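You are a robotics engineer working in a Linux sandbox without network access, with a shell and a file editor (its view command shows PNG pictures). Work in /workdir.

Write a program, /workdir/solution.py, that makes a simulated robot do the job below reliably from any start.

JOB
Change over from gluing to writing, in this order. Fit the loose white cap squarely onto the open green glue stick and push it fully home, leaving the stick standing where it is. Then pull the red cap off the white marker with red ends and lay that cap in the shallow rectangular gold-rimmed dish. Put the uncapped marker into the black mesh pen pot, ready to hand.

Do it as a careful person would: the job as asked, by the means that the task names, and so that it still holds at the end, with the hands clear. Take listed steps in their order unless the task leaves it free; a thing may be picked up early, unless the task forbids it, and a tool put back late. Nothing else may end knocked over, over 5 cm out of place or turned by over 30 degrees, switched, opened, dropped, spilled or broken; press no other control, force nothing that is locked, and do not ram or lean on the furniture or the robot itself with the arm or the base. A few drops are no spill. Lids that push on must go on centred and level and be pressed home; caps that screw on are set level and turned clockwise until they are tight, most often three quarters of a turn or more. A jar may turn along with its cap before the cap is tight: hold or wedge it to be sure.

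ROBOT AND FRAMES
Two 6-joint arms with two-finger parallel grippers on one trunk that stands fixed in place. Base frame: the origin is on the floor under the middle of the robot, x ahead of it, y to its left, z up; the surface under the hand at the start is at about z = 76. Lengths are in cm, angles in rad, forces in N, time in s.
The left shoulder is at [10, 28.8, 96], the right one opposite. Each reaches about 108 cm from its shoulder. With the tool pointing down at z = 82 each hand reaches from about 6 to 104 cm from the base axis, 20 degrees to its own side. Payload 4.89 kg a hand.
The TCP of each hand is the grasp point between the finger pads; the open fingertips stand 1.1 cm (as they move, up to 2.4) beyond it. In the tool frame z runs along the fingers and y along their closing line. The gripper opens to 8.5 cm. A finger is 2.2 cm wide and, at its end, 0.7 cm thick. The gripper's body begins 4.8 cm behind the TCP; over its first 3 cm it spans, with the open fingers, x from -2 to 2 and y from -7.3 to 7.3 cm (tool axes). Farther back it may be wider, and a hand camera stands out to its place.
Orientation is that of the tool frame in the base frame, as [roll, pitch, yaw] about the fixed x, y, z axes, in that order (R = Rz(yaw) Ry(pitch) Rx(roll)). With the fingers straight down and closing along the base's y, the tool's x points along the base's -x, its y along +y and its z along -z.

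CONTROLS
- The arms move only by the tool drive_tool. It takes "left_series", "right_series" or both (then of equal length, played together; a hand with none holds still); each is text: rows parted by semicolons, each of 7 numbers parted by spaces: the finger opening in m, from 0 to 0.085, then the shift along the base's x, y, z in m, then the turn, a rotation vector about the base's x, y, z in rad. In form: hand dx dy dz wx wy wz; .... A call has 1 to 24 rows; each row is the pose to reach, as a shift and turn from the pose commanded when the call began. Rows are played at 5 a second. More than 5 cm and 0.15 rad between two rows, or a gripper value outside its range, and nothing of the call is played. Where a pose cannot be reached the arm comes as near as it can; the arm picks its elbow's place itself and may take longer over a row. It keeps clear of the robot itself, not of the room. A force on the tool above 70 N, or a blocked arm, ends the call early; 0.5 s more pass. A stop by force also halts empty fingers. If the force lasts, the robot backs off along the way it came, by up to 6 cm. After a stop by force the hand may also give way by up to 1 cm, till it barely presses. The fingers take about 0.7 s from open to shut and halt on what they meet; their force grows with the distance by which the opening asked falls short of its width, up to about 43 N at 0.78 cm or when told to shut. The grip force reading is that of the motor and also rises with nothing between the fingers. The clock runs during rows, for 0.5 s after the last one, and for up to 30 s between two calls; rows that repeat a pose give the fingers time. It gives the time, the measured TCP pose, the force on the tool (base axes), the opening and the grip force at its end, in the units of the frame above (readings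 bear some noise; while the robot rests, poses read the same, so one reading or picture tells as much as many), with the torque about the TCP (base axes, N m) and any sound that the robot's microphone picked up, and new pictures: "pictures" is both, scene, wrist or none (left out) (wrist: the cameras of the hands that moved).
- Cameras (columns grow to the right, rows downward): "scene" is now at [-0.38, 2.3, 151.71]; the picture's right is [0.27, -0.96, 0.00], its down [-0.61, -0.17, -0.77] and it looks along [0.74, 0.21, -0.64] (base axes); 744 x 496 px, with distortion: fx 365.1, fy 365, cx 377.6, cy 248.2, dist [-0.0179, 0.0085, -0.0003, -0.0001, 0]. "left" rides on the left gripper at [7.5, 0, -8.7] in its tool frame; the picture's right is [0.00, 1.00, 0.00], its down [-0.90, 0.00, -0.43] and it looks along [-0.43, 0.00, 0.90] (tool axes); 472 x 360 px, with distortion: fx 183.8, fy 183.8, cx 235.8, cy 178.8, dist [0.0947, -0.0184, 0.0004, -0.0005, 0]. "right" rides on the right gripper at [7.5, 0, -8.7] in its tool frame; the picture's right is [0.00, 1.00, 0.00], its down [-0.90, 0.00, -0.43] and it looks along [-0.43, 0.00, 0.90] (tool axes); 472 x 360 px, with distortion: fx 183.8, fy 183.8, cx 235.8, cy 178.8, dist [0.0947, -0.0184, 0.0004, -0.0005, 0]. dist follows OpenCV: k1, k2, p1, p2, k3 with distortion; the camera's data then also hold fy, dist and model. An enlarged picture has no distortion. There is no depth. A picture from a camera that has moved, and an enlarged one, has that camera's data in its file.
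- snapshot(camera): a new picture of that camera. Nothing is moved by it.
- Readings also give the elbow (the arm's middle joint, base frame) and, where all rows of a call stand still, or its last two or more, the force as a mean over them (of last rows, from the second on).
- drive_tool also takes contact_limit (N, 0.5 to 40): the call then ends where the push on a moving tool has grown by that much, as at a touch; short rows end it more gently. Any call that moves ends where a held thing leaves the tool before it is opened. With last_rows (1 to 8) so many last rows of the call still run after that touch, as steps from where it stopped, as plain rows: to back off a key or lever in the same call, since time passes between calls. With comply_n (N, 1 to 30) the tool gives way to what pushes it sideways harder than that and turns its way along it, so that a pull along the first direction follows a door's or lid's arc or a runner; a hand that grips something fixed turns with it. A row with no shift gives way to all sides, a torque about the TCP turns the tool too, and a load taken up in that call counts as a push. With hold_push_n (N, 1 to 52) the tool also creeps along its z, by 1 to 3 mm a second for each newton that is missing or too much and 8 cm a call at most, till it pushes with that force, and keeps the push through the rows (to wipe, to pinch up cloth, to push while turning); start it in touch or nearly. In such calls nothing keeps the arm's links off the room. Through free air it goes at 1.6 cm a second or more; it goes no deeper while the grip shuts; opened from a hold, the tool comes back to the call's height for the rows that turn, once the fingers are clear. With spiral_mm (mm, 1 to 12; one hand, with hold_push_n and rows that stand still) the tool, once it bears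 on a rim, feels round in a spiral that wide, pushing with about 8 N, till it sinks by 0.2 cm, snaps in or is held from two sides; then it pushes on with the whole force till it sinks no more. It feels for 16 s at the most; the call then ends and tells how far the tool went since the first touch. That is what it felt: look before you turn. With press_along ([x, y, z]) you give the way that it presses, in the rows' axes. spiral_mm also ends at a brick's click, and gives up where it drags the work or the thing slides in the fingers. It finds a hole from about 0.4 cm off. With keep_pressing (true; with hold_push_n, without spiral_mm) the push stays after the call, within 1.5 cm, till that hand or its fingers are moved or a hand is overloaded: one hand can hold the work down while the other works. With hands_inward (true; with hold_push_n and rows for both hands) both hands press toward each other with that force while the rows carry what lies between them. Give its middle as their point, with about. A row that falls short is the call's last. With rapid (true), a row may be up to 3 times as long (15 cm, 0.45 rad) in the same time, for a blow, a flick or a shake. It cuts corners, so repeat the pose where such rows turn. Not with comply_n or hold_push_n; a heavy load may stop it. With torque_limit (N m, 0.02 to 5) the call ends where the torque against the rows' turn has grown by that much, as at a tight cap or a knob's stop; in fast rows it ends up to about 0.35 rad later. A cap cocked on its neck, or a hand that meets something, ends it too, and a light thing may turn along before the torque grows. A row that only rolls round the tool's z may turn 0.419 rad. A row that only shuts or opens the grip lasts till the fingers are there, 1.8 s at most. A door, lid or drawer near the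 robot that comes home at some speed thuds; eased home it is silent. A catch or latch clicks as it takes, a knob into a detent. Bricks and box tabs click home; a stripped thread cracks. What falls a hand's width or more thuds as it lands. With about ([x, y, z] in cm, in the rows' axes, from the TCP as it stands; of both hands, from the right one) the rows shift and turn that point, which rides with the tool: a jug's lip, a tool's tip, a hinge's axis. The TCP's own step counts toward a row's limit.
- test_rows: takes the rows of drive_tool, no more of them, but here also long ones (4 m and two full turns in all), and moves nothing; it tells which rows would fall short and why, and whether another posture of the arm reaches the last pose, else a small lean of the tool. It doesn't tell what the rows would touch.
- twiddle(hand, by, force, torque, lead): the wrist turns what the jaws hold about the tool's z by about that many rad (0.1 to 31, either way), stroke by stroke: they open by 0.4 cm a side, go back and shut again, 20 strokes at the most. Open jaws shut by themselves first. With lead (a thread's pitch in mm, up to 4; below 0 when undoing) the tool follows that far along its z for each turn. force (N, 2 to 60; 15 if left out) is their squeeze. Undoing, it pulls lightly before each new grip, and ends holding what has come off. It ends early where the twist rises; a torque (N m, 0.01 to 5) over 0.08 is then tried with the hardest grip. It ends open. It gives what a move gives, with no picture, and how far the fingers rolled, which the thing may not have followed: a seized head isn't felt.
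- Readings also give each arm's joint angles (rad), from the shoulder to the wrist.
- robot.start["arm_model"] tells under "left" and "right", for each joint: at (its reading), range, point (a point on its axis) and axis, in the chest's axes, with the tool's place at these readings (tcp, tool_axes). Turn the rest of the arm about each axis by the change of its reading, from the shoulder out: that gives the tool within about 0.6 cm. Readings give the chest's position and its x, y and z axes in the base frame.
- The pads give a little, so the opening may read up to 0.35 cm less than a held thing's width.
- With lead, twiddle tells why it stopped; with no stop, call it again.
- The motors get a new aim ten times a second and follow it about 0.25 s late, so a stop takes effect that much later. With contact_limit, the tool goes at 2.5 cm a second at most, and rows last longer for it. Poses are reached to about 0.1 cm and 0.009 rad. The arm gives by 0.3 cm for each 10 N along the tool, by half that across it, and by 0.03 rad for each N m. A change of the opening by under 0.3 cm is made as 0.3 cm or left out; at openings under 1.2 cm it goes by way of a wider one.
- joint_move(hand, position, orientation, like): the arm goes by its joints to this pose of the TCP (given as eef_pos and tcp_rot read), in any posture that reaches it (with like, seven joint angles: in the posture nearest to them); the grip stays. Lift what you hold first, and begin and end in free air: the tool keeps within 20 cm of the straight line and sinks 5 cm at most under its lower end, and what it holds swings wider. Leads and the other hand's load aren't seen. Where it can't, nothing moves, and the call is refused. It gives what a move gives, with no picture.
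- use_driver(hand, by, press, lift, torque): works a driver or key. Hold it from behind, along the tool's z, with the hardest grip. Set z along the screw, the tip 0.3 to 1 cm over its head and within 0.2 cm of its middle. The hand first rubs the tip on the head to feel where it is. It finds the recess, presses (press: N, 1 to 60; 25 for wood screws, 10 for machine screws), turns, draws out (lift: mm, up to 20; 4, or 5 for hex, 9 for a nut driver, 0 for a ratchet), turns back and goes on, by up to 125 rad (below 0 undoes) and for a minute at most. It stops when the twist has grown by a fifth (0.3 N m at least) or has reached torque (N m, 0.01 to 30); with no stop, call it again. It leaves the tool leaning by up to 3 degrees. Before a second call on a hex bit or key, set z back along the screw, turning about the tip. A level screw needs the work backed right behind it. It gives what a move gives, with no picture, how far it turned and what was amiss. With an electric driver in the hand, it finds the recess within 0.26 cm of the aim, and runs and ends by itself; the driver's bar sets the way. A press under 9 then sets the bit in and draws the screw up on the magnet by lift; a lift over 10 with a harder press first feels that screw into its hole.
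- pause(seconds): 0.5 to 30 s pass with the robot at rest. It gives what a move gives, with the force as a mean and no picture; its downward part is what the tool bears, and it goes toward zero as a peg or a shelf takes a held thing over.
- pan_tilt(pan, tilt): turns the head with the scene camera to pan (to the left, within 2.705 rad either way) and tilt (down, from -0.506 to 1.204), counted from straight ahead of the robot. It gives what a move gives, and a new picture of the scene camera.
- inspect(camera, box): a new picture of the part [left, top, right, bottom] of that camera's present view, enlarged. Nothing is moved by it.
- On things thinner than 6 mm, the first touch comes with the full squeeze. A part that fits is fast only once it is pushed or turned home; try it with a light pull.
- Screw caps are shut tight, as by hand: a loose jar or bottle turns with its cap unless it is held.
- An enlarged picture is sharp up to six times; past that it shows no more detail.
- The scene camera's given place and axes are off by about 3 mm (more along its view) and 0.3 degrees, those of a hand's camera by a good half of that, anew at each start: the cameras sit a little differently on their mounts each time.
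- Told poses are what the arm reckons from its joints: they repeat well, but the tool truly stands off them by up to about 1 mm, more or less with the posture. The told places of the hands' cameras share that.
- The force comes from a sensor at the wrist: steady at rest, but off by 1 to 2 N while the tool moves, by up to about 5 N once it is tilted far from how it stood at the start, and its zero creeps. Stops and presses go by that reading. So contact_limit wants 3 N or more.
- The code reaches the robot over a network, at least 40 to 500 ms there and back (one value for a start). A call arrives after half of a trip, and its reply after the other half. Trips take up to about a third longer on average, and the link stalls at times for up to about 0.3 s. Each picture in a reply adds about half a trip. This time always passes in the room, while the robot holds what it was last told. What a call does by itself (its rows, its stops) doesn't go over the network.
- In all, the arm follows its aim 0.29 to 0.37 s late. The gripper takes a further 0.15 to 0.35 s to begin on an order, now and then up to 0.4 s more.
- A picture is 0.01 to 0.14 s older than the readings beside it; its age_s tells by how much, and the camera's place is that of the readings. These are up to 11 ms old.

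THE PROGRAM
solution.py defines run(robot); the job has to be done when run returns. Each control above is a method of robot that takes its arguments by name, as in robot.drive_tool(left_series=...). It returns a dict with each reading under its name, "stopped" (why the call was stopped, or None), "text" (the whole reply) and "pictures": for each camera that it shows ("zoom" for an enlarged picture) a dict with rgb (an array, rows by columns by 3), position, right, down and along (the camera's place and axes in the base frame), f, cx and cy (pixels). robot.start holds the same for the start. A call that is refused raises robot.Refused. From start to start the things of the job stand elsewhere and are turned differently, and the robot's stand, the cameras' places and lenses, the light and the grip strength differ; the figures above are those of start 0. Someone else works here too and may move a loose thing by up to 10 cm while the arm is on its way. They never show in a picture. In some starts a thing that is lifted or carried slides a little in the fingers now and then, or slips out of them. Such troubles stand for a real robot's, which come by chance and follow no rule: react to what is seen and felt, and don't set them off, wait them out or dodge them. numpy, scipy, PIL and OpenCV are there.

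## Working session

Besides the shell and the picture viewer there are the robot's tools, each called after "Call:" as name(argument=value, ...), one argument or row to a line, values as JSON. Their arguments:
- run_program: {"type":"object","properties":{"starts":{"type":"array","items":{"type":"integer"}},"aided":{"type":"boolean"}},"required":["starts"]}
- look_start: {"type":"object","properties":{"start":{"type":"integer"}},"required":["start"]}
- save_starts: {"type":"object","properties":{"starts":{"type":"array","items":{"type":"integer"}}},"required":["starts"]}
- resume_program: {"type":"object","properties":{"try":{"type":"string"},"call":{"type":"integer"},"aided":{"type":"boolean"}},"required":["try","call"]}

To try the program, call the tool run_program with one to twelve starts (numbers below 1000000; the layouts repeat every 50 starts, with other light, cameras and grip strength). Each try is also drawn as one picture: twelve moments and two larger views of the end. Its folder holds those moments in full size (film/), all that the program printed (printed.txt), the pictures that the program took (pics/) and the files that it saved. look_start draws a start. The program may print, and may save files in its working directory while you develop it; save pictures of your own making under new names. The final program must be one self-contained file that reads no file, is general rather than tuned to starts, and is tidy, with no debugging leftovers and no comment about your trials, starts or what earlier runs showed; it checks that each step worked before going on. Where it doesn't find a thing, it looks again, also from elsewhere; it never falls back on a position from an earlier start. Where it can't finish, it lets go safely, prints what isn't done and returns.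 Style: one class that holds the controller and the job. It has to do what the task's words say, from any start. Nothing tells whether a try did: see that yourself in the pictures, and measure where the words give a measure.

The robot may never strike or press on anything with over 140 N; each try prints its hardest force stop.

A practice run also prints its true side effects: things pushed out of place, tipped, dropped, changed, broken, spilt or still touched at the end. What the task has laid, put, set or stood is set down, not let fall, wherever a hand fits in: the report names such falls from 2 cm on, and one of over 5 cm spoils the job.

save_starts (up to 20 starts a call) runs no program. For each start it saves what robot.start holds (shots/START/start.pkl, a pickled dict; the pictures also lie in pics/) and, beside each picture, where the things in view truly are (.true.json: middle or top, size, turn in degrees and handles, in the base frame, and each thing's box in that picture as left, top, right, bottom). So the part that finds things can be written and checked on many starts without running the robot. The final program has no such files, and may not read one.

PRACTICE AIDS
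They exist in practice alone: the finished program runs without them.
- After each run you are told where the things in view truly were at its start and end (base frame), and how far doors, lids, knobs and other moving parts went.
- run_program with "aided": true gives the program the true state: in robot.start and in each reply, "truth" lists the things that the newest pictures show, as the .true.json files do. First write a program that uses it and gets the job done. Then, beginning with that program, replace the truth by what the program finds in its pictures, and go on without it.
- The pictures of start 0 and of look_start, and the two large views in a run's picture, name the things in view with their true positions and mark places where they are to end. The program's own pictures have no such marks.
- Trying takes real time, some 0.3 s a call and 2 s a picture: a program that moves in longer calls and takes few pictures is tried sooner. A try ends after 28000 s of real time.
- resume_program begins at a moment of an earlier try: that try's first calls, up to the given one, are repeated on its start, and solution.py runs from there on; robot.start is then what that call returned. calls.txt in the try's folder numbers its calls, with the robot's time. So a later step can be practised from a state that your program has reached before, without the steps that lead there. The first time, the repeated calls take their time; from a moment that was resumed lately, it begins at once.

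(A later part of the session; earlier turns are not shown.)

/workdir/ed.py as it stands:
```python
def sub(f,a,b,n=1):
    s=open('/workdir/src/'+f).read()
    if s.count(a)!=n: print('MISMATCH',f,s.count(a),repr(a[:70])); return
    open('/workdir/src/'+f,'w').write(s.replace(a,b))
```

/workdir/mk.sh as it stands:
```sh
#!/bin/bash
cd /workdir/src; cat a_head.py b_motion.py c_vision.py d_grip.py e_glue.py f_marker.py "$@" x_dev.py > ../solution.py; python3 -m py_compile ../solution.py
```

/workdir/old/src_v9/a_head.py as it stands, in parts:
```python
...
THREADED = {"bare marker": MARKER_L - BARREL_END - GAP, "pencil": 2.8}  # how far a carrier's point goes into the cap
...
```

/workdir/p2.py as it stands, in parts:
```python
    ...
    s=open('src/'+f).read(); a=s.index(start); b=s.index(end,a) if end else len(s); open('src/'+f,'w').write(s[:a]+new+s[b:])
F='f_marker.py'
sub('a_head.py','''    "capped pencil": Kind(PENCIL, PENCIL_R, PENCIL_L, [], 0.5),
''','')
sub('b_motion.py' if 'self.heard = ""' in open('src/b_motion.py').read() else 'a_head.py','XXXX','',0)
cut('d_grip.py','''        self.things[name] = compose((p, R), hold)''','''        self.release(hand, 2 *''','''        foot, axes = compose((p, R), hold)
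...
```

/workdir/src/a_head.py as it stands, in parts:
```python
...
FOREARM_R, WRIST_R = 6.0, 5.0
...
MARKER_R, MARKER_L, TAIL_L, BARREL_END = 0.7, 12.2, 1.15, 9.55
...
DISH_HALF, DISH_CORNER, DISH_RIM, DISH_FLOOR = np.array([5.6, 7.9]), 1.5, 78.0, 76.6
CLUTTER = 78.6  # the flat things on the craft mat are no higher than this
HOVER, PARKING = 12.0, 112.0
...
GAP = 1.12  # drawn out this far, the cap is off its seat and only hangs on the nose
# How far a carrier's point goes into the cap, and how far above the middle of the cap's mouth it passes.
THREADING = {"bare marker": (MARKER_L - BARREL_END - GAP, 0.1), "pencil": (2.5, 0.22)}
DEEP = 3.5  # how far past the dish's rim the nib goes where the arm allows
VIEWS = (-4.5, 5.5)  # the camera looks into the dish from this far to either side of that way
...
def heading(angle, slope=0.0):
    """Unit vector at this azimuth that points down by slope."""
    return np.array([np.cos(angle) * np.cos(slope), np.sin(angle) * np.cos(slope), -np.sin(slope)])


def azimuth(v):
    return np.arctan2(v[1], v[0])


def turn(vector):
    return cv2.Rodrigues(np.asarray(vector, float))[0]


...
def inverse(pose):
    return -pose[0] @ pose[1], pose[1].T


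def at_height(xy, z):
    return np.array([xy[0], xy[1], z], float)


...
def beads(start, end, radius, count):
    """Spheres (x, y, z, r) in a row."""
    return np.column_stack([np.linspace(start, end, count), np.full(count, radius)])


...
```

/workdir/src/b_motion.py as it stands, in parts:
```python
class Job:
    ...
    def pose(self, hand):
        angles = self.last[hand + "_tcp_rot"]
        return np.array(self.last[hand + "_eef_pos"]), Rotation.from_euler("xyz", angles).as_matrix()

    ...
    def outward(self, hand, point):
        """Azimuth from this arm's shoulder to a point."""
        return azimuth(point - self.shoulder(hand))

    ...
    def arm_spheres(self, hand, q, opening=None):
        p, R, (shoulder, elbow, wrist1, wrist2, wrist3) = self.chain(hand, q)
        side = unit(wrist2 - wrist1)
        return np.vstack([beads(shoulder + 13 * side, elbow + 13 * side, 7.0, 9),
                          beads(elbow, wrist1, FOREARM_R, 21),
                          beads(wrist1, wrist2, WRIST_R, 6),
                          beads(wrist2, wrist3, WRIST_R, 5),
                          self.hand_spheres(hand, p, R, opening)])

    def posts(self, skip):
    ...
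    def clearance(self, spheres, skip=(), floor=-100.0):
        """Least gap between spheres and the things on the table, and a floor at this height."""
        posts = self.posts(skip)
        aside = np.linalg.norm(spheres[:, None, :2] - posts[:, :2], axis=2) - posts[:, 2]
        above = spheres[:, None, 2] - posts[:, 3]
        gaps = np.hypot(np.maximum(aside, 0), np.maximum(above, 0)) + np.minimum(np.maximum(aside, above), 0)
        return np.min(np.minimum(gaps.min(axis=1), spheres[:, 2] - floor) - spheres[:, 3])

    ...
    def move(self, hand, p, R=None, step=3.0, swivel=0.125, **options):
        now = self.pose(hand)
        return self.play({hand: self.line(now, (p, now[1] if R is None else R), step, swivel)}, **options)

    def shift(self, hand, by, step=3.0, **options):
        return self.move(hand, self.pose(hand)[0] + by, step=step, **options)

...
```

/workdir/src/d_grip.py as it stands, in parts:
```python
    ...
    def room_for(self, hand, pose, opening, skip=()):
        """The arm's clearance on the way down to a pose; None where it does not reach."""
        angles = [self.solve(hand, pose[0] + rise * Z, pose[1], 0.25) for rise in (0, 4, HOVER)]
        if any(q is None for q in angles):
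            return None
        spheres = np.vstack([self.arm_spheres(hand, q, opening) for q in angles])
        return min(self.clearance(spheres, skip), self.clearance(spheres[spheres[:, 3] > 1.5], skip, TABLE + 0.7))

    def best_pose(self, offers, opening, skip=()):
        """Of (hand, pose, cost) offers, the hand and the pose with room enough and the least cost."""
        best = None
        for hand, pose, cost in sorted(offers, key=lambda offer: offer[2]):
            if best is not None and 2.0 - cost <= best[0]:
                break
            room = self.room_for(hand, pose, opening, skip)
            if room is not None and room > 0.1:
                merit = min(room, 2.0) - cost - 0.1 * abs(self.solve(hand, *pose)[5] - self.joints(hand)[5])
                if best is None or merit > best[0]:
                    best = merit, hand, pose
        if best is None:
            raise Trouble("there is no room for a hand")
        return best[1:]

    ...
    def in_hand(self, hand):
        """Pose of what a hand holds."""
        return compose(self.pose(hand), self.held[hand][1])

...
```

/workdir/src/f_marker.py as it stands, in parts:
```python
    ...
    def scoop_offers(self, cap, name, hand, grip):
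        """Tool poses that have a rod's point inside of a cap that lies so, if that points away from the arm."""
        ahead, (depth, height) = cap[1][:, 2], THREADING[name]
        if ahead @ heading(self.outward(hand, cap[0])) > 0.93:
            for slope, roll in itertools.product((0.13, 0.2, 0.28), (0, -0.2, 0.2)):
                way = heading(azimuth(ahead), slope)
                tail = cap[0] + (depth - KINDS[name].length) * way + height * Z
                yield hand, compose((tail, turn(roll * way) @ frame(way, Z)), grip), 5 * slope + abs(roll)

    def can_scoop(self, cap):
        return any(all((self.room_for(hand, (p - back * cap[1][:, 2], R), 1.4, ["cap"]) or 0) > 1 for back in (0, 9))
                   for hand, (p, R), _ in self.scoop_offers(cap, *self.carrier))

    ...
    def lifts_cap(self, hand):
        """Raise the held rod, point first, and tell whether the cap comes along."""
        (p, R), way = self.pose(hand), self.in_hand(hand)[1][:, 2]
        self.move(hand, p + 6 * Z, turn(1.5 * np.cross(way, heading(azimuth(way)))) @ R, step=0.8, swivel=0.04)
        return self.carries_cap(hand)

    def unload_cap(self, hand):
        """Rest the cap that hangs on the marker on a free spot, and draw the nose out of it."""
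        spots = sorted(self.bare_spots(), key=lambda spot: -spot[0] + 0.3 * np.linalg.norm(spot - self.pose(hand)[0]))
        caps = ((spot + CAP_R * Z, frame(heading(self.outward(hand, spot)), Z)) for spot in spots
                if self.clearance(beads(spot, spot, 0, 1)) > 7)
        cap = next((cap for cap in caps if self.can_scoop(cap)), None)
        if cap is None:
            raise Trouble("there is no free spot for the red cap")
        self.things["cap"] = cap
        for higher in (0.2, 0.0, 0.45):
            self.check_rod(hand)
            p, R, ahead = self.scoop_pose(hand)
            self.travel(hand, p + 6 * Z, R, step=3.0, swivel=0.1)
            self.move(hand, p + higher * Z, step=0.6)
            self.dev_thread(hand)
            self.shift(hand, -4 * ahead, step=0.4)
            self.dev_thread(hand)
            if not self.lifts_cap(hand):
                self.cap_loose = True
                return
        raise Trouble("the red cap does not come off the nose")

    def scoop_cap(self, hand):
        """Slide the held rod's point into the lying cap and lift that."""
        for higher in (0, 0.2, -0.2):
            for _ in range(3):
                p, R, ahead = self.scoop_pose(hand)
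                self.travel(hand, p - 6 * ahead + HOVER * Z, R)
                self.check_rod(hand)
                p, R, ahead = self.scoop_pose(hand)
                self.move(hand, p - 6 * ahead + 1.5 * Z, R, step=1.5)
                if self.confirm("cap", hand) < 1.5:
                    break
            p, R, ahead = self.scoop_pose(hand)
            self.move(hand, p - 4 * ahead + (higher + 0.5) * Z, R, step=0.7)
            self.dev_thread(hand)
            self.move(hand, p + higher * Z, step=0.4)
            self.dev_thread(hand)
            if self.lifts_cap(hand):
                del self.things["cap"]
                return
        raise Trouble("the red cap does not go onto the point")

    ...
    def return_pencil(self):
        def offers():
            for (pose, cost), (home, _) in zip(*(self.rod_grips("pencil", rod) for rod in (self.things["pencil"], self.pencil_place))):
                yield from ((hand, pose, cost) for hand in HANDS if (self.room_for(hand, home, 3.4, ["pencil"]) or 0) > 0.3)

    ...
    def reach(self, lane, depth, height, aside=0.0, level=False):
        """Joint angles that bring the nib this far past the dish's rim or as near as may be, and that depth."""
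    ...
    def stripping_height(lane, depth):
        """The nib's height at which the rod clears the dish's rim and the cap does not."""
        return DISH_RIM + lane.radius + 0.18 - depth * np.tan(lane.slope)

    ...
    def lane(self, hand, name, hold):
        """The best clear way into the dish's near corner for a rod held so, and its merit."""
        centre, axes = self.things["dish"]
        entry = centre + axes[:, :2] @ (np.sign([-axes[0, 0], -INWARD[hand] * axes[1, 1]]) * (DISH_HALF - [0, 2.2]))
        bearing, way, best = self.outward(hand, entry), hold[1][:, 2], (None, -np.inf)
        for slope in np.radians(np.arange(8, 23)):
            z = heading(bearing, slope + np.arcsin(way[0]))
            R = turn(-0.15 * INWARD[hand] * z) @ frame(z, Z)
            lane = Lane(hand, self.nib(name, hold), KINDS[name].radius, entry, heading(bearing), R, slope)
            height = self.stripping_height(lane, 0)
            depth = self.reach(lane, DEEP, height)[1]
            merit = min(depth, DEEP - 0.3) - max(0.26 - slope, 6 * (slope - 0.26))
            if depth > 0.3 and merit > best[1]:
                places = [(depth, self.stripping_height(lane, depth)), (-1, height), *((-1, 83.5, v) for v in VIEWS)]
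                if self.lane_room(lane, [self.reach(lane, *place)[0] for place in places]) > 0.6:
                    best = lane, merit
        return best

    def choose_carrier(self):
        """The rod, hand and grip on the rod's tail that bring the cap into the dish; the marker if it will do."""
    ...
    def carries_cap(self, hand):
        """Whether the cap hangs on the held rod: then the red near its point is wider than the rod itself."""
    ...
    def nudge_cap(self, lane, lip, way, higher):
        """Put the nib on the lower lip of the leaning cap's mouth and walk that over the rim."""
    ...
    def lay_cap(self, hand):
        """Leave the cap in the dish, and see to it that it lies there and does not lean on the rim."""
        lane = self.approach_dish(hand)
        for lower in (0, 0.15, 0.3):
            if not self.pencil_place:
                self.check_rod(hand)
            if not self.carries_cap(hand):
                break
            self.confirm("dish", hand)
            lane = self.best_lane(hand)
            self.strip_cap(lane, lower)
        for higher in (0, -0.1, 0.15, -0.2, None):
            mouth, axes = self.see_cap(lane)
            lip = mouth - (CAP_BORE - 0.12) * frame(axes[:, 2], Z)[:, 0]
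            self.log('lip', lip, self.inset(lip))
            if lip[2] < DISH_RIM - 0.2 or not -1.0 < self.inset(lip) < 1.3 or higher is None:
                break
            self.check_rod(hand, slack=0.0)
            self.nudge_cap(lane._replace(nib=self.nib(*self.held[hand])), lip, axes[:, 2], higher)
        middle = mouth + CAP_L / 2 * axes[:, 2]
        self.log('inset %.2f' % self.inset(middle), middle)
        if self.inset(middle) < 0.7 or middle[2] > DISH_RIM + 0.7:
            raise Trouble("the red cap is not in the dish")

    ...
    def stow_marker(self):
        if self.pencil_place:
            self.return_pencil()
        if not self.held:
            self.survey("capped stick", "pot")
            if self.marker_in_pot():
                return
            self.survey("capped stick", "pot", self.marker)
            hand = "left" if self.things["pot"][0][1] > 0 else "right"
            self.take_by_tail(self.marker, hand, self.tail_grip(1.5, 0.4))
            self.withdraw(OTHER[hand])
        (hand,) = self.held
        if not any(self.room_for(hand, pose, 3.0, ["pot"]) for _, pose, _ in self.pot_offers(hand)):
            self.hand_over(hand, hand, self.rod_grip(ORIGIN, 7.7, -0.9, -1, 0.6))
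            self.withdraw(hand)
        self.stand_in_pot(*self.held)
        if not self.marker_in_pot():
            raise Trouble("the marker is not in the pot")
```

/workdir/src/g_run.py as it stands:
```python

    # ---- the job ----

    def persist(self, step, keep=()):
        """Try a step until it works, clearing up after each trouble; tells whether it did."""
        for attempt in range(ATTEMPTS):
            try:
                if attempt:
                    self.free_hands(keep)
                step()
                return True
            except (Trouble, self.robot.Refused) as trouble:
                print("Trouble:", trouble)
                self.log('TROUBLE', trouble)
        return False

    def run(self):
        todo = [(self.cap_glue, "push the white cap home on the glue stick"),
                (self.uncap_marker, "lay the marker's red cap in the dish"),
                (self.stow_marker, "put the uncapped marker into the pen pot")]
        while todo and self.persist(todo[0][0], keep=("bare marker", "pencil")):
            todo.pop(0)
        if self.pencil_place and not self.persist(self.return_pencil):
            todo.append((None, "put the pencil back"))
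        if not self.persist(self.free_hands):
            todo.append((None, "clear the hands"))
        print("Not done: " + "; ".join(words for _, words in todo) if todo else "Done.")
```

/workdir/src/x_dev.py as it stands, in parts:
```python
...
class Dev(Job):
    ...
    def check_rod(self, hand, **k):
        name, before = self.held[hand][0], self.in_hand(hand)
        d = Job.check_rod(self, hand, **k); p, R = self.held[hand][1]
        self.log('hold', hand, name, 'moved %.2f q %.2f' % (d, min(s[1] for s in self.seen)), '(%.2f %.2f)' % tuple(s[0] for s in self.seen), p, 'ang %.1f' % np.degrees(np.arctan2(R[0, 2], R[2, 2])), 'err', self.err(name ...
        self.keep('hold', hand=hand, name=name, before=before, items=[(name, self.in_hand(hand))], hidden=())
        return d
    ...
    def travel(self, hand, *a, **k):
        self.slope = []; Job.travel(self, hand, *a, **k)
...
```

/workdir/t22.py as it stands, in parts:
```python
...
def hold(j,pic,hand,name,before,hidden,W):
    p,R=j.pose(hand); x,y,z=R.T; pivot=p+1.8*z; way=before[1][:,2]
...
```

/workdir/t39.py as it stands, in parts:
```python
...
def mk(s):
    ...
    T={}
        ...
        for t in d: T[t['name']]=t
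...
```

View /workdir/v/m.png

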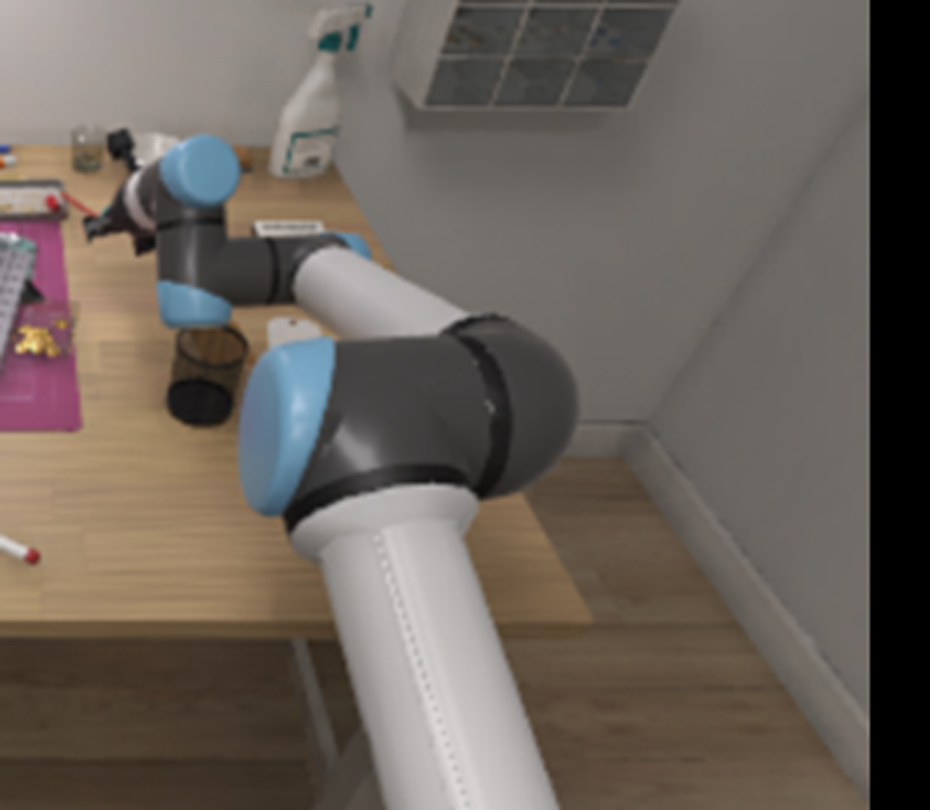

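```bash
cd /workdir && head -20 t39.py; python3 - <<'E'
from ed import sub
sub('b_motion.py','''                          beads(wrist2, wrist3, WRIST_R, 5),
''','''                          beads(wrist2, wrist3, WRIST_R, 5),
                          beads(wrist2, wrist2 + 0.28 * (wrist2 - wrist3), 4.4, 2),
''') if 'beads(wrist2, wrist3' in open('src/b_motion.py').read() else sub('a_head.py','''                          beads(wrist2, wrist3, WRIST_R, 5),
''','''                          beads(wrist2, wrist3, WRIST_R, 5),
                          beads(wrist2, wrist2 + 0.28 * (wrist2 - wrist3), 4.4, 2),
''')
E
cat > t65.py <<'E'
from t39 import *
for s in range(40):
    j,T=mk(s); d=T['gold-rimmed dish']; yaw=np.radians((d['yaw']+45)%90-45)
    j.things={'dish':(at_height(d['centre'],DISH_RIM),turn(yaw*Z)),'pot':(at_height(T['pen pot']['centre'],76),np.eye(3)),'capped stick':(at_height(T['glue stick']['centre'],76),np.eye(3))}
    j.log=lambda *a:0; out=[]
    full=Job.arm_spheres
    for new in (0,1):
        j.arm_spheres=(lambda *a: full(j,*a)) if new else (lambda *a: np.delete(full(j,*a),[41,42],0))
        try:
            name,hand,grip=j.choose_carrier(); lane,m=j.lane(hand,name,inverse(grip)); dep=j.reach(lane,DEEP,j.stripping_height(lane,0))[1]
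            S=full(j,hand,j.reach(lane,dep,j.stripping_height(lane,dep))[0],1.4)[42:43]
            out.append('%s %s tcp %.1f ang %.2f slope %.0f depth %.1f gap %.1f/%.1f'%(name[:4],hand,inverse(grip)[0][2],np.arcsin(inverse(grip)[1][0,2]),np.degrees(lane.slope),dep,j.clearance(S,['dish']),S[0,2]-S[0,3]-CLUTTER))
        except Trouble as e: out.append(str(e))
    print(s,d['centre'][:2],out[0],'' if out[0]==out[1] else '=> '+out[1],flush=True)
E
time python3 t65.py
```

```text
import glob,json,sys,time
from ov import *
class Rb: pass
def mk(s):
    st=pickle.load(open(f'shots/{s}/start.pkl','rb')); r=Rb(); r.start=st; j=Job(r); j.log=lambda *a:None
    T={}
    for f in glob.glob(f'shots/{s}/pics/*.true.json')+glob.glob(f'shots/{s}/*.true.json'):
        d=json.load(open(f)); d=d['things'] if isinstance(d,dict) else d
        for t in d: T[t['name']]=t
    return j,T
if __name__=='__main__':
  for s in sorted(map(int,__import__('os').listdir('shots'))):
    j,T=mk(s); d=T.get('gold-rimmed dish')
    if d is None: print(s,'no dish'); continue
    yaw=np.radians((d['yaw']+45)%90-45)
    j.things={'dish':(np.array([*d['centre'][:2],DISH_RIM]),turn(yaw*Z))}
    out=[]
    for hand in HANDS:
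        centre, axes = j.things["dish"]
        entry = centre + axes[:, :2] @ (np.sign([-axes[0, 0], -INWARD[hand] * axes[1, 1]]) * (DISH_HALF - [0, 2.2]))
0 [115.8, 0.7] bare left tcp 0.7 ang 0.35 slope 15 depth 3.5 gap 22.8/2.0 
1 [125.8, 0.7] bare left tcp 1.8 ang 0.35 slope 11 depth 2.1 gap 20.1/-0.0 => bare left tcp 1.8 ang 0.35 slope 12 depth 2.0 gap 20.1/0.7
2 [120.8, 5.7] bare right tcp 0.7 ang 0.35 slope 15 depth 3.2 gap 18.4/2.1 
3 [115.8, 0.7] bare right tcp 0.7 ang 0.35 slope 15 depth 3.5 gap 13.9/2.0 
4 [120.8, 5.7] bare left tcp 0.7 ang 0.35 slope 15 depth 3.5 gap 11.4/2.0 
5 [118.9, 4.0] bare right tcp 0.7 ang 0.35 slope 15 depth 3.5 gap 16.1/2.0 
6 [125.8, -4.3] bare right tcp 1.8 ang 0.35 slope 12 depth 3.0 gap 7.9/0.5 => bare right tcp 1.8 ang 0.35 slope 13 depth 3.0 gap 7.9/1.1
7 [120.8, 5.7] bare left tcp 0.7 ang 0.35 slope 15 depth 3.5 gap 4.1/2.0 => bare left tcp 0.7 ang 0.45 slope 15 depth 3.5 gap 5.1/4.9
8 [125.5, -5.4] bare right tcp 1.8 ang 0.45 slope 15 depth 2.8 gap 1.0/5.5 => bare right tcp 1.8 ang 0.55 slope 13 depth 2.2 gap 2.0/7.2
9 [120.8, 5.7] bare right tcp 0.7 ang 0.35 slope 15 depth 3.2 gap 23.4/2.1 
10 [125.8, 0.7] bare left tcp 1.8 ang 0.35 slope 11 depth 2.0 gap 16.6/-0.0 => bare left tcp 1.8 ang 0.35 slope 12 depth 2.0 gap 16.6/0.7
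11 [130.4, -4.9] penc right tcp 1.8 ang 0.45 slope 15 depth 2.6 gap -0.5/6.5 => penc right tcp 1.8 ang 0.55 slope 13 depth 2.1 gap 0.9/8.0
12 [125.8, -4.3] bare right tcp 1.8 ang 0.55 slope 13 depth 1.6 gap 6.8/7.3 
13 [125.8, -4.3] bare right tcp 1.8 ang 0.55 slope 12 depth 1.9 gap 10.8/6.6 
14 [125.8, 5.7] bare left tcp 1.8 ang 0.35 slope 14 depth 3.3 gap 21.8/1.7 
15 [120.8, 0.7] bare right tcp 0.7 ang 0.35 slope 15 depth 3.5 gap 17.3/2.0 
16 [120.8, 0.7] bare left tcp 0.7 ang 0.35 slope 15 depth 3.5 gap 22.5/2.0 
17 [125.8, 0.7] bare left tcp 1.8 ang 0.35 slope 11 depth 2.0 gap 18.5/-0.0 => bare left tcp 1.8 ang 0.35 slope 12 depth 2.0 gap 18.5/0.7
18 [120.8, 0.7] bare right tcp 0.7 ang 0.35 slope 15 depth 3.5 gap 14.7/2.0 
19 [125.8, 0.7] bare left tcp 1.8 ang 0.35 slope 11 depth 2.0 gap 17.8/-0.0 => bare left tcp 1.8 ang 0.35 slope 12 depth 2.0 gap 17.8/0.7
20 [125.8, -4.3] bare right tcp 1.8 ang 0.45 slope 15 depth 2.2 gap 13.3/5.6 
21 [125.8, 5.7] bare left tcp 1.8 ang 0.35 slope 14 depth 3.3 gap 23.9/1.7 
22 [125.8, 0.7] bare right tcp 1.8 ang 0.35 slope 11 depth 1.6 gap 10.3/0.1 => bare left tcp 1.8 ang 0.45 slope 12 depth 1.6 gap 18.9/3.7
23 [120.8, -4.3] bare right tcp 0.7 ang 0.35 slope 15 depth 3.5 gap 19.3/2.0 
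24 [115.8, 0.7] bare right tcp 0.7 ang 0.35 slope 15 depth 3.5 gap 23.2/2.0 
25 [120.8, -4.3] bare left tcp 0.7 ang 0.35 slope 15 depth 3.5 gap 17.1/2.0 
26 [130.2, 1.9] penc left tcp 1.8 ang 0.35 slope 11 depth 3.2 gap 14.2/0.4 => penc left tcp 1.8 ang 0.35 slope 12 depth 3.2 gap 14.2/1.2
27 [120.8, 0.7] bare left tcp 0.7 ang 0.35 slope 15 depth 3.5 gap 8.4/2.0 
28 [125.8, -4.3] bare right tcp 1.8 ang 0.55 slope 13 depth 1.6 gap 7.3/7.3 
29 [120.8, 0.7] bare left tcp 0.7 ang 0.35 slope 15 depth 3.5 gap 22.5/2.0 
30 [125.8, 0.7] bare left tcp 1.8 ang 0.35 slope 11 depth 2.0 gap 8.8/-0.0 => bare left tcp 1.8 ang 0.35 slope 12 depth 2.0 gap 8.8/0.7
31 [120.8, 5.7] bare left tcp 0.7 ang 0.35 slope 15 depth 3.5 gap 14.9/2.0 
32 [120.8, 5.7] bare left tcp 0.7 ang 0.35 slope 15 depth 3.5 gap 20.2/2.0 
33 [125.8, -4.3] bare right tcp 1.8 ang 0.45 slope 16 depth 2.0 gap 11.0/6.3 
34 [125.8, 0.7] bare left tcp 1.8 ang 0.35 slope 11 depth 2.0 gap 25.0/0.0 => bare left tcp 1.8 ang 0.35 slope 12 depth 2.0 gap 25.0/0.7
35 [115.8, 0.7] bare right tcp 0.7 ang 0.35 slope 15 depth 3.5 gap 8.2/2.0 
36 [120.8, 0.7] bare left tcp 0.7 ang 0.35 slope 15 depth 3.5 gap 6.2/2.0 
37 [125.8, -4.3] bare right tcp 1.8 ang 0.35 slope 12 depth 3.0 gap 9.3/0.5 => bare right tcp 1.8 ang 0.35 slope 13 depth 3.0 gap 9.3/1.1
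38 [120.8, -4.3] bare right tcp 0.7 ang 0.35 slope 15 depth 3.5 gap 20.8/2.0 
39 [125.8, 0.7] bare left tcp 1.8 ang 0.35 slope 11 depth 2.1 gap 11.7/-0.0 => bare left tcp 1.8 ang 0.35 slope 12 depth 2.0 gap 11.7/0.7
real	0m42.193s
user	0m41.448s
sys	0m0.844s
```

```bash
cd /workdir && python3 - <<'E'
from ed import sub
sub('f_marker.py','''        bearing, way, best = self.outward(hand, entry), hold[1][:, 2], (None, -np.inf)
        for slope in np.radians(np.arange(8, 23)):
            z = heading(bearing, slope + np.arcsin(way[0]))
''','''        way, best = hold[1][:, 2], (None, -np.inf)
        for swing, slope in itertools.product((0, -0.07, 0.07), np.radians(np.arange(8, 21))):
            bearing = self.outward(hand, entry) + swing
            z = heading(bearing, slope + np.arcsin(way[0]))
''')
sub('f_marker.py','''max(0.26 - slope, 6 * (slope - 0.26))
''','''max(0.26 - slope, 6 * (slope - 0.26)) - 2 * abs(swing)
''')
sub('a_head.py','''# How far a carrier's point goes into the cap, and how far above the middle of the cap's mouth it passes.
THREADING = {"bare marker": (MARKER_L - BARREL_END - GAP, 0.1), "pencil": (2.5, 0.22)}
''','''THREADED = {"bare marker": MARKER_L - BARREL_END - GAP, "pencil": 2.5}  # how far a carrier's point goes into the cap
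''')
sub('f_marker.py','''        ahead, (depth, height) = cap[1][:, 2], THREADING[name]
''','''        ahead, depth = cap[1][:, 2], THREADED[name]
''')
sub('f_marker.py','''way + height * Z
''','''way + max(0.1, depth * slope - 0.28) * Z
''')
sub('f_marker.py','''        (p, R), way = self.pose(hand), self.in_hand(hand)[1][:, 2]
        self.move(hand, p + 6 * Z, turn(1.5 * np.cross(way, heading(azimuth(way)))) @ R, step=0.8, swivel=0.04)
        return self.carries_cap(hand)
''','''        (p, R), way = self.pose(hand), self.in_hand(hand)[1][:, 2]
        R = turn(1.3 * np.cross(way, heading(azimuth(way)))) @ R
        rise = next((rise for rise in range(5, 16) if (self.room_for(hand, (p + rise * Z, R), 1.4, ["cap"]) or 0) > 1), 16)
        self.move(hand, p + rise * Z, R, step=0.8, swivel=0.04)
        return self.carries_cap(hand)
''')
sub('f_marker.py','''        for higher in (0.2, 0.0, 0.45):
            self.check_rod(hand)
''','''        for higher in (0.2, 0.05, 0.4):
            self.check_rod(hand, slack=0.0)
''')
sub('f_marker.py','''self.shift(hand, -4 * ahead, step=0.4)''','''self.shift(hand, -4.5 * ahead - 0.4 * Z, step=0.4)''')
sub('f_marker.py','''                self.travel(hand, p - 6 * ahead + HOVER * Z, R)
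                self.check_rod(hand)
''','''                self.travel(hand, p - 6 * ahead + HOVER * Z, R)
                self.check_rod(hand, slack=0.0)
''')
E
sed -i 's/for new in (0,1):/for new in (1,):/; s/,'"''"' if out\[0\]==out\[1\] else .*,flush/,"swing %.2f"%(azimuth(lane.way)-j.outward(hand,lane.entry)),flush/' t65.py; time python3 t65.py | grep -v "depth 3.5"
```

```text
1 [125.8, 0.7] bare left tcp 1.8 ang 0.35 slope 12 depth 2.0 gap 20.1/0.7 swing 0.00
2 [120.8, 5.7] bare right tcp 0.7 ang 0.35 slope 15 depth 3.2 gap 18.4/2.1 swing 0.00
6 [125.8, -4.3] bare right tcp 1.8 ang 0.35 slope 13 depth 3.0 gap 7.9/1.1 swing 0.00
8 [125.5, -5.4] bare right tcp 1.8 ang 0.45 slope 16 depth 2.5 gap 2.1/6.1 swing -0.07
9 [120.8, 5.7] bare right tcp 0.7 ang 0.35 slope 15 depth 3.2 gap 23.4/2.1 swing 0.00
10 [125.8, 0.7] bare left tcp 1.8 ang 0.35 slope 12 depth 2.0 gap 16.6/0.7 swing 0.00
11 [130.4, -4.9] penc right tcp 1.8 ang 0.55 slope 12 depth 2.3 gap 0.9/7.2 swing -0.07
12 [125.8, -4.3] bare right tcp 1.8 ang 0.55 slope 13 depth 1.6 gap 6.8/7.3 swing 0.00
13 [125.8, -4.3] bare right tcp 1.8 ang 0.55 slope 12 depth 1.9 gap 10.8/6.6 swing 0.00
14 [125.8, 5.7] bare left tcp 1.8 ang 0.35 slope 14 depth 3.3 gap 21.8/1.7 swing 0.00
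17 [125.8, 0.7] bare left tcp 1.8 ang 0.35 slope 12 depth 2.0 gap 18.5/0.7 swing 0.00
19 [125.8, 0.7] bare left tcp 1.8 ang 0.35 slope 12 depth 2.0 gap 17.8/0.7 swing 0.00
20 [125.8, -4.3] bare right tcp 1.8 ang 0.45 slope 12 depth 2.6 gap 14.8/3.5 swing -0.07
21 [125.8, 5.7] bare left tcp 1.8 ang 0.35 slope 14 depth 3.3 gap 23.9/1.7 swing 0.00
22 [125.8, 0.7] bare left tcp 1.8 ang 0.35 slope 14 depth 1.8 gap 18.4/2.2 swing -0.07
26 [130.2, 1.9] penc left tcp 1.8 ang 0.35 slope 12 depth 3.2 gap 14.2/1.2 swing 0.00
28 [125.8, -4.3] bare right tcp 1.8 ang 0.55 slope 13 depth 1.6 gap 7.3/7.3 swing 0.00
30 [125.8, 0.7] bare left tcp 1.8 ang 0.35 slope 12 depth 2.0 gap 8.8/0.7 swing 0.00
33 [125.8, -4.3] bare right tcp 1.8 ang 0.45 slope 16 depth 2.0 gap 11.0/6.3 swing 0.00
34 [125.8, 0.7] bare left tcp 1.8 ang 0.35 slope 12 depth 2.0 gap 25.0/0.7 swing 0.00
37 [125.8, -4.3] bare right tcp 1.8 ang 0.35 slope 13 depth 3.0 gap 9.3/1.1 swing 0.00
39 [125.8, 0.7] bare left tcp 1.8 ang 0.35 slope 12 depth 2.0 gap 11.7/0.7 swing 0.00
real	0m41.329s
user	0m40.593s
sys	0m0.876s
```

```bash
cd /workdir && python3 - <<'E'
from ed import sub
sub('f_marker.py','''        for higher in (0, -0.1, 0.15, -0.2, None):
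''','''        for higher in (0, -0.1, 0.15, -0.15, 0.05, 0, None):
''')
sub('f_marker.py','''            self.check_rod(hand, slack=0.0)
            self.nudge_cap(''','''            if self.pencil_place:
                higher -= 0.18  # its thin point has to meet the lip's very edge
            self.check_rod(hand, slack=0.0)
            self.nudge_cap(''')
sub('f_marker.py','''        rise = next((rise for rise in range(5, 16) if (self.room_for(hand, (p + rise * Z, R), 1.4, ["cap"]) or 0) > 1), 16)
        self.move(hand, p + rise * Z, R, step=0.8, swivel=0.04)
''','''        for rise in range(5, 17):
            if self.room_for(hand, (p + rise * Z, R), 1.4, ["cap"]) > 1:
                break
        self.move(hand, p + rise * Z, R, step=0.8, swivel=0.04)
''')
sub('d_grip.py','''"""The arm's clearance on the way down to a pose; None where it does not reach."""''','''"""The arm's clearance on the way down to a pose; none at all where it does not reach."""''')
sub('d_grip.py','''        if any(q is None for q in angles):
            return None
''','''        if any(q is None for q in angles):
            return -np.inf
''')
sub('d_grip.py','if room is not None and room > 0.1:','if room > 0.1:')
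sub('f_marker.py','''all((self.room_for(hand, (p - back * cap[1][:, 2], R), 1.4, ["cap"]) or 0) > 1 for''','''all(self.room_for(hand, (p - back * cap[1][:, 2], R), 1.4, ["cap"]) > 1 for''')
sub('f_marker.py','''(self.room_for(hand, home, 3.4, ["pencil"]) or 0) > 0.3''','''self.room_for(hand, home, 3.4, ["pencil"]) > 0.3''')
sub('f_marker.py','''if not any(self.room_for(hand, pose, 3.0, ["pot"]) for''','''if not any(self.room_for(hand, pose, 3.0, ["pot"]) > 0.1 for''')
E
grep -n "room_for" src/*.py | cut -c1-170; ./mk.sh g_run.py
```

```text
src/d_grip.py:3:    def room_for(self, hand, pose, opening, skip=()):
src/d_grip.py:17:            room = self.room_for(hand, pose, opening, skip)
src/f_marker.py:115:        return any(all(self.room_for(hand, (p - back * cap[1][:, 2], R), 1.4, ["cap"]) > 1 for back in (0, 9))
src/f_marker.py:129:            if self.room_for(hand, (p + rise * Z, R), 1.4, ["cap"]) > 1:
src/f_marker.py:199:                yield from ((hand, pose, cost) for hand in HANDS if self.room_for(hand, home, 3.4, ["pencil"]) > 0.3)
src/f_marker.py:473:        if not any(self.room_for(hand, pose, 3.0, ["pot"]) > 0.1 for _, pose, _ in self.pot_offers(hand)):
```

Call:
run_program(
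  starts=[361,226,161,126,58,72,70,211],
  aided=true,
)

```text
start 361: the program ran to its end; ended at 517 s after 261 calls; force stops 0; side effects: none; picture: runs/063_start361/film.png
truly, at the start (base frame, cm): glue stick middle [74.7, 22.6, 80.1], turned 98.0 degrees; red marker middle [70.1, 9.1, 76.8], turned 0.0 degrees; gold-rimmed dish middle [130.4, -4.9, 77.1], turned -88.0 degrees; pen pot middle [82.4, -26.3, 80.9], turned 125.0 degrees; glue stick cap middle [72.0, 27.0, 77.3], turned -90.0 degrees; red marker cap middle [70.2, 14.4, 76.8], turned 0.0 degrees
truly, at the end (base frame, cm): glue stick middle [74.8, 22.6, 80.1], turned 97.0 degrees; red marker middle [80.9, -26.5, 82.1], turned 172.0 degrees; gold-rimmed dish middle [130.4, -4.9, 77.1], turned -88.0 degrees; pen pot middle [82.4, -26.3, 80.9], turned 125.0 degrees
truly, parts that move: swing-out ruler turns from 0 (shut) to 90 (open) degrees: 0 at the start, 0 to 0 on the way, 0 at the end; trimmer rail turns from 0 (shut) to 100 (open) degrees: -0 at the start, -0 to -0 on the way, -0 at the end; blue ink pad lid turns from 0 (shut) to 150 (open) degrees: -0 at the start, -0 to -0 on the way, -0 at the end; width stop slides from 0 (shut) to 90 (open) mm: 0 at the start, 0 to 0 on the way, 0 at the end
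Done.

start 226: the program ran to its end; ended at 537 s after 437 calls; force stops 0; side effects: pencil was pushed out of place; picture: runs/063_start226/film.png
truly, at the start (base frame, cm): glue stick middle [66.0, 9.7, 80.1], turned -79.0 degrees; red marker middle [70.1, 9.1, 76.8], turned 0.0 degrees; gold-rimmed dish middle [130.2, 1.9, 77.1], turned 91.0 degrees; pen pot middle [58.8, -25.2, 80.9], turned 169.0 degrees; glue stick cap middle [72.0, 27.0, 77.3], turned -90.0 degrees; red marker cap middle [70.2, 14.4, 76.8], turned 0.0 degrees
truly, at the end (base frame, cm): glue stick middle [66.1, 9.6, 80.1], turned -79.0 degrees; red marker middle [57.9, 0.0, 76.7], turned 180.0 degrees; gold-rimmed dish middle [130.2, 1.9, 77.1], turned 91.0 degrees; pen pot middle [58.8, -25.2, 80.9], turned 169.0 degrees
truly, parts that move: swing-out ruler turns from 0 (shut) to 90 (open) degrees: 0 at the start, 0 to 0 on the way, 0 at the end; trimmer rail turns from 0 (shut) to 100 (open) degrees: -0 at the start, -0 to -0 on the way, -0 at the end; tape runner cover turns from 0 (shut) to 105 (open) degrees: -0 at the start, -0 to -0 on the way, -0 at the end; width stop slides from 0 (shut) to 90 (open) mm: 0 at the start, 0 to 0 on the way, 0 at the end; blue ink pad lid turns from 0 (shut) to 150 (open) degrees: -0 at the start, -0 to -0 on the way, -0 at the end
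Trouble: there is no room for a hand
Trouble: there is no room for a hand
Trouble: there is no room for a hand
Trouble: there is no room for a hand
Trouble: there is no room for a hand
Trouble: there is no room for a hand
Trouble: there is no room for a hand
Trouble: there is no room for a hand
Trouble: there is no room for a hand
Trouble: there is no room for a hand
Trouble: there is no room for a hand
Trouble: there is no room for a hand
Trouble: there is no room for a hand
Trouble: there is no room for a hand
Trouble: there is no room for a hand
Trouble: there is no room for a hand
Trouble: there is no room for a hand
Trouble: there is no room for a hand
Trouble: there is no room for a hand
Trouble: there is no room for a hand
Trouble: there is no room for a hand
Trouble: there is no room for a hand
Trouble: there is no room for a hand
Trouble: there is no room for a hand
Trouble: there is no room for a hand
Trouble: there is no room for a hand
Trouble: there is no room for a hand
Trouble: there is no room for a hand
Trouble: there is no room for a hand
Trouble: there is no room for a hand
Not done: put the uncapped marker into the pen pot; put the pencil back

start 161: the program ran to its end; ended at 608 s after 306 calls; force stops 0; side effects: none; picture: runs/063_start161/film.png
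truly, at the start (base frame, cm): glue stick middle [74.7, 22.6, 80.1], turned 98.0 degrees; red marker middle [70.1, 9.1, 76.8], turned 0.0 degrees; gold-rimmed dish middle [130.4, -4.9, 77.1], turned -88.0 degrees; pen pot middle [82.4, -26.3, 80.9], turned 125.0 degrees; glue stick cap middle [72.0, 27.0, 77.3], turned -90.0 degrees; red marker cap middle [70.2, 14.4, 76.8], turned 0.0 degrees
truly, at the end (base frame, cm): glue stick middle [74.7, 22.6, 80.1], turned 97.0 degrees; red marker middle [80.9, -26.2, 82.2], turned -79.0 degrees; gold-rimmed dish middle [130.4, -4.9, 77.1], turned -88.0 degrees; pen pot middle [82.4, -26.3, 80.9], turned 125.0 degrees
truly, parts that move: swing-out ruler turns from 0 (shut) to 90 (open) degrees: 0 at the start, 0 to 0 on the way, 0 at the end; trimmer rail turns from 0 (shut) to 100 (open) degrees: -0 at the start, -0 to -0 on the way, -0 at the end; tape runner cover turns from 0 (shut) to 105 (open) degrees: -0 at the start, -0 to -0 on the way, -0 at the end; width stop slides from 0 (shut) to 90 (open) mm: 0 at the start, 0 to 0 on the way, 0 at the end; blue ink pad lid turns from 0 (shut) to 150 (open) degrees: -0 at the start, -0 to -0 on the way, -0 at the end
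Trouble: there is no room for a hand
Trouble: there is no room for a hand
Trouble: there is no room for a hand
Trouble: the fingers did not get the bare marker
Done.

start 126: the program ran to its end; ended at 537 s after 439 calls; force stops 0; side effects: pencil was pushed out of place; picture: runs/063_start126/film.png
truly, at the start (base frame, cm): glue stick middle [66.0, 9.7, 80.1], turned -79.0 degrees; red marker middle [70.1, 9.1, 76.8], turned 0.0 degrees; gold-rimmed dish middle [130.2, 1.9, 77.1], turned 91.0 degrees; pen pot middle [58.8, -25.2, 80.9], turned 169.0 degrees; glue stick cap middle [72.0, 27.0, 77.3], turned -90.0 degrees; red marker cap middle [70.2, 14.4, 76.8], turned 0.0 degrees
truly, at the end (base frame, cm): glue stick middle [66.1, 9.7, 80.1], turned -79.0 degrees; red marker middle [57.9, 0.1, 76.7], turned 180.0 degrees; gold-rimmed dish middle [130.2, 1.9, 77.1], turned 91.0 degrees; pen pot middle [58.8, -25.2, 80.9], turned 169.0 degrees
truly, parts that move: swing-out ruler turns from 0 (shut) to 90 (open) degrees: 0 at the start, 0 to 0 on the way, 0 at the end; trimmer rail turns from 0 (shut) to 100 (open) degrees: -0 at the start, -0 to -0 on the way, -0 at the end; width stop slides from 0 (shut) to 90 (open) mm: 0 at the start, 0 to 0 on the way, 0 at the end; blue ink pad lid turns from 0 (shut) to 150 (open) degrees: -0 at the start, -0 to -0 on the way, -0 at the end
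Trouble: there is no room for a hand
Trouble: there is no room for a hand
Trouble: there is no room for a hand
Trouble: there is no room for a hand
Trouble: there is no room for a hand
Trouble: there is no room for a hand
Trouble: there is no room for a hand
Trouble: there is no room for a hand
Trouble: there is no room for a hand
Trouble: there is no room for a hand
Trouble: there is no room for a hand
Trouble: there is no room for a hand
Trouble: there is no room for a hand
Trouble: there is no room for a hand
Trouble: there is no room for a hand
Trouble: there is no room for a hand
Trouble: there is no room for a hand
Trouble: there is no room for a hand
Trouble: there is no room for a hand
Trouble: there is no room for a hand
Trouble: there is no room for a hand
Trouble: there is no room for a hand
Trouble: there is no room for a hand
Trouble: there is no room for a hand
Trouble: there is no room for a hand
Trouble: there is no room for a hand
Trouble: there is no room for a hand
Trouble: there is no room for a hand
Trouble: there is no room for a hand
Trouble: there is no room for a hand
Not done: put the uncapped marker into the pen pot; put the pencil back

start 58: the program ran to its end; ended at 225 s after 104 calls; force stops 0; side effects: none; picture: runs/063_start58/film.png
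truly, at the start (base frame, cm): glue stick middle [61.7, 17.7, 80.1], turned 31.0 degrees; red marker middle [65.1, 4.1, 76.8], turned 0.0 degrees; gold-rimmed dish middle [125.5, -5.4, 77.1], turned -90.0 degrees; pen pot middle [76.7, -25.5, 80.9], turned 156.0 degrees; glue stick cap middle [67.0, 22.0, 77.3], turned -90.0 degrees; red marker cap middle [65.2, 9.4, 76.8], turned 0.0 degrees
truly, at the end (base frame, cm): glue stick middle [61.8, 17.7, 80.1], turned 32.0 degrees; red marker middle [76.8, -25.6, 81.5], turned -144.0 degrees; gold-rimmed dish middle [125.5, -5.4, 77.1], turned -90.0 degrees; pen pot middle [76.7, -25.5, 80.9], turned 156.0 degrees
truly, parts that move: swing-out ruler turns from 0 (shut) to 90 (open) degrees: 0 at the start, 0 to 0 on the way, 0 at the end; trimmer rail turns from 0 (shut) to 100 (open) degrees: -0 at the start, -0 to -0 on the way, -0 at the end; tape runner cover turns from 0 (shut) to 105 (open) degrees: -0 at the start, -0 to -0 on the way, -0 at the end; width stop slides from 0 (shut) to 90 (open) mm: 0 at the start, 0 to 0 on the way, 0 at the end; blue ink pad lid turns from 0 (shut) to 150 (open) degrees: -0 at the start, -0 to -0 on the way, -0 at the end
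Done.

start 72: the program ran to its end; ended at 237 s after 123 calls; force stops 0; side effects: none; picture: runs/063_start72/film.png
truly, at the start (base frame, cm): glue stick middle [61.6, 29.6, 80.1], turned -38.0 degrees; red marker middle [70.1, 9.1, 76.8], turned 0.0 degrees; gold-rimmed dish middle [125.8, 0.7, 77.1], turned -90.0 degrees; pen pot middle [64.3, -12.7, 80.9], turned 67.0 degrees; red marker cap middle [70.2, 14.4, 76.8], turned 0.0 degrees; glue stick cap middle [72.0, 27.0, 77.3], turned -90.0 degrees
truly, at the end (base frame, cm): glue stick middle [61.7, 29.6, 80.1], turned -39.0 degrees; red marker middle [64.5, -12.6, 81.5], turned 173.0 degrees; gold-rimmed dish middle [125.8, 0.7, 77.1], turned -90.0 degrees; pen pot middle [64.3, -12.7, 80.9], turned 67.0 degrees
truly, parts that move: swing-out ruler turns from 0 (shut) to 90 (open) degrees: 0 at the start, 0 to 0 on the way, 0 at the end; trimmer rail turns from 0 (shut) to 100 (open) degrees: -0 at the start, -0 to -0 on the way, -0 at the end; width stop slides from 0 (shut) to 90 (open) mm: 0 at the start, 0 to 0 on the way, 0 at the end
Done.

start 70: the program ran to its end; ended at 205 s after 107 calls; force stops 0; side effects: none; picture: runs/063_start70/film.png
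truly, at the start (base frame, cm): glue stick middle [62.1, -8.4, 80.1], turned -111.0 degrees; red marker middle [70.1, 4.1, 76.8], turned 0.0 degrees; gold-rimmed dish middle [125.8, -4.3, 77.1], turned -90.0 degrees; pen pot middle [80.8, -41.0, 80.9], turned -153.0 degrees; glue stick cap middle [72.0, 22.0, 77.3], turned -90.0 degrees; red marker cap middle [70.2, 9.4, 76.8], turned 0.0 degrees
truly, at the end (base frame, cm): glue stick middle [62.2, -8.4, 80.1], turned -111.0 degrees; red marker middle [79.3, -41.0, 82.1], turned -152.0 degrees; gold-rimmed dish middle [125.8, -4.3, 77.1], turned -90.0 degrees; pen pot middle [80.8, -41.0, 80.9], turned -152.0 degrees
truly, parts that move: swing-out ruler turns from 0 (shut) to 90 (open) degrees: 0 at the start, 0 to 0 on the way, 0 at the end; trimmer rail turns from 0 (shut) to 100 (open) degrees: -0 at the start, -0 to -0 on the way, -0 at the end; blue ink pad lid turns from 0 (shut) to 150 (open) degrees: -0 at the start, -0 to -0 on the way, -0 at the end; red ink pad lid turns from 0 (shut) to 150 (open) degrees: -0 at the start, -0 to -0 on the way, -0 at the end; width stop slides from 0 (shut) to 90 (open) mm: 0 at the start, 0 to 0 on the way, 0 at the end
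Done.

start 211: the program ran to its end; ended at 716 s after 365 calls; force stops 0; side effects: none; picture: runs/063_start211/film.png
truly, at the start (base frame, cm): glue stick middle [74.7, 22.6, 80.1], turned 98.0 degrees; red marker middle [70.1, 9.1, 76.8], turned 0.0 degrees; gold-rimmed dish middle [130.4, -4.9, 77.1], turned -88.0 degrees; pen pot middle [82.4, -26.3, 80.9], turned 125.0 degrees; red marker cap middle [70.2, 14.4, 76.8], turned 0.0 degrees
truly, at the end (base frame, cm): glue stick middle [74.8, 22.6, 80.1], turned 96.0 degrees; red marker middle [80.9, -26.1, 82.2], turned -80.0 degrees; gold-rimmed dish middle [130.4, -4.9, 77.1], turned -88.0 degrees; pen pot middle [82.4, -26.3, 80.9], turned 125.0 degrees
truly, parts that move: swing-out ruler turns from 0 (shut) to 90 (open) degrees: 0 at the start, 0 to 0 on the way, 0 at the end; trimmer rail turns from 0 (shut) to 100 (open) degrees: -0 at the start, -0 to -0 on the way, -0 at the end; width stop slides from 0 (shut) to 90 (open) mm: 0 at the start, 0 to 0 on the way, 0 at the end; blue ink pad lid turns from 0 (shut) to 150 (open) degrees: -0 at the start, -0 to -0 on the way, -0 at the end
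Trouble: there is no room for a hand
Trouble: the lid slipped out of the fingers
Trouble: the lid slipped out of the fingers
Trouble: the lid slipped out of the fingers
Trouble: the fingers did not get the pencil
Done.
```

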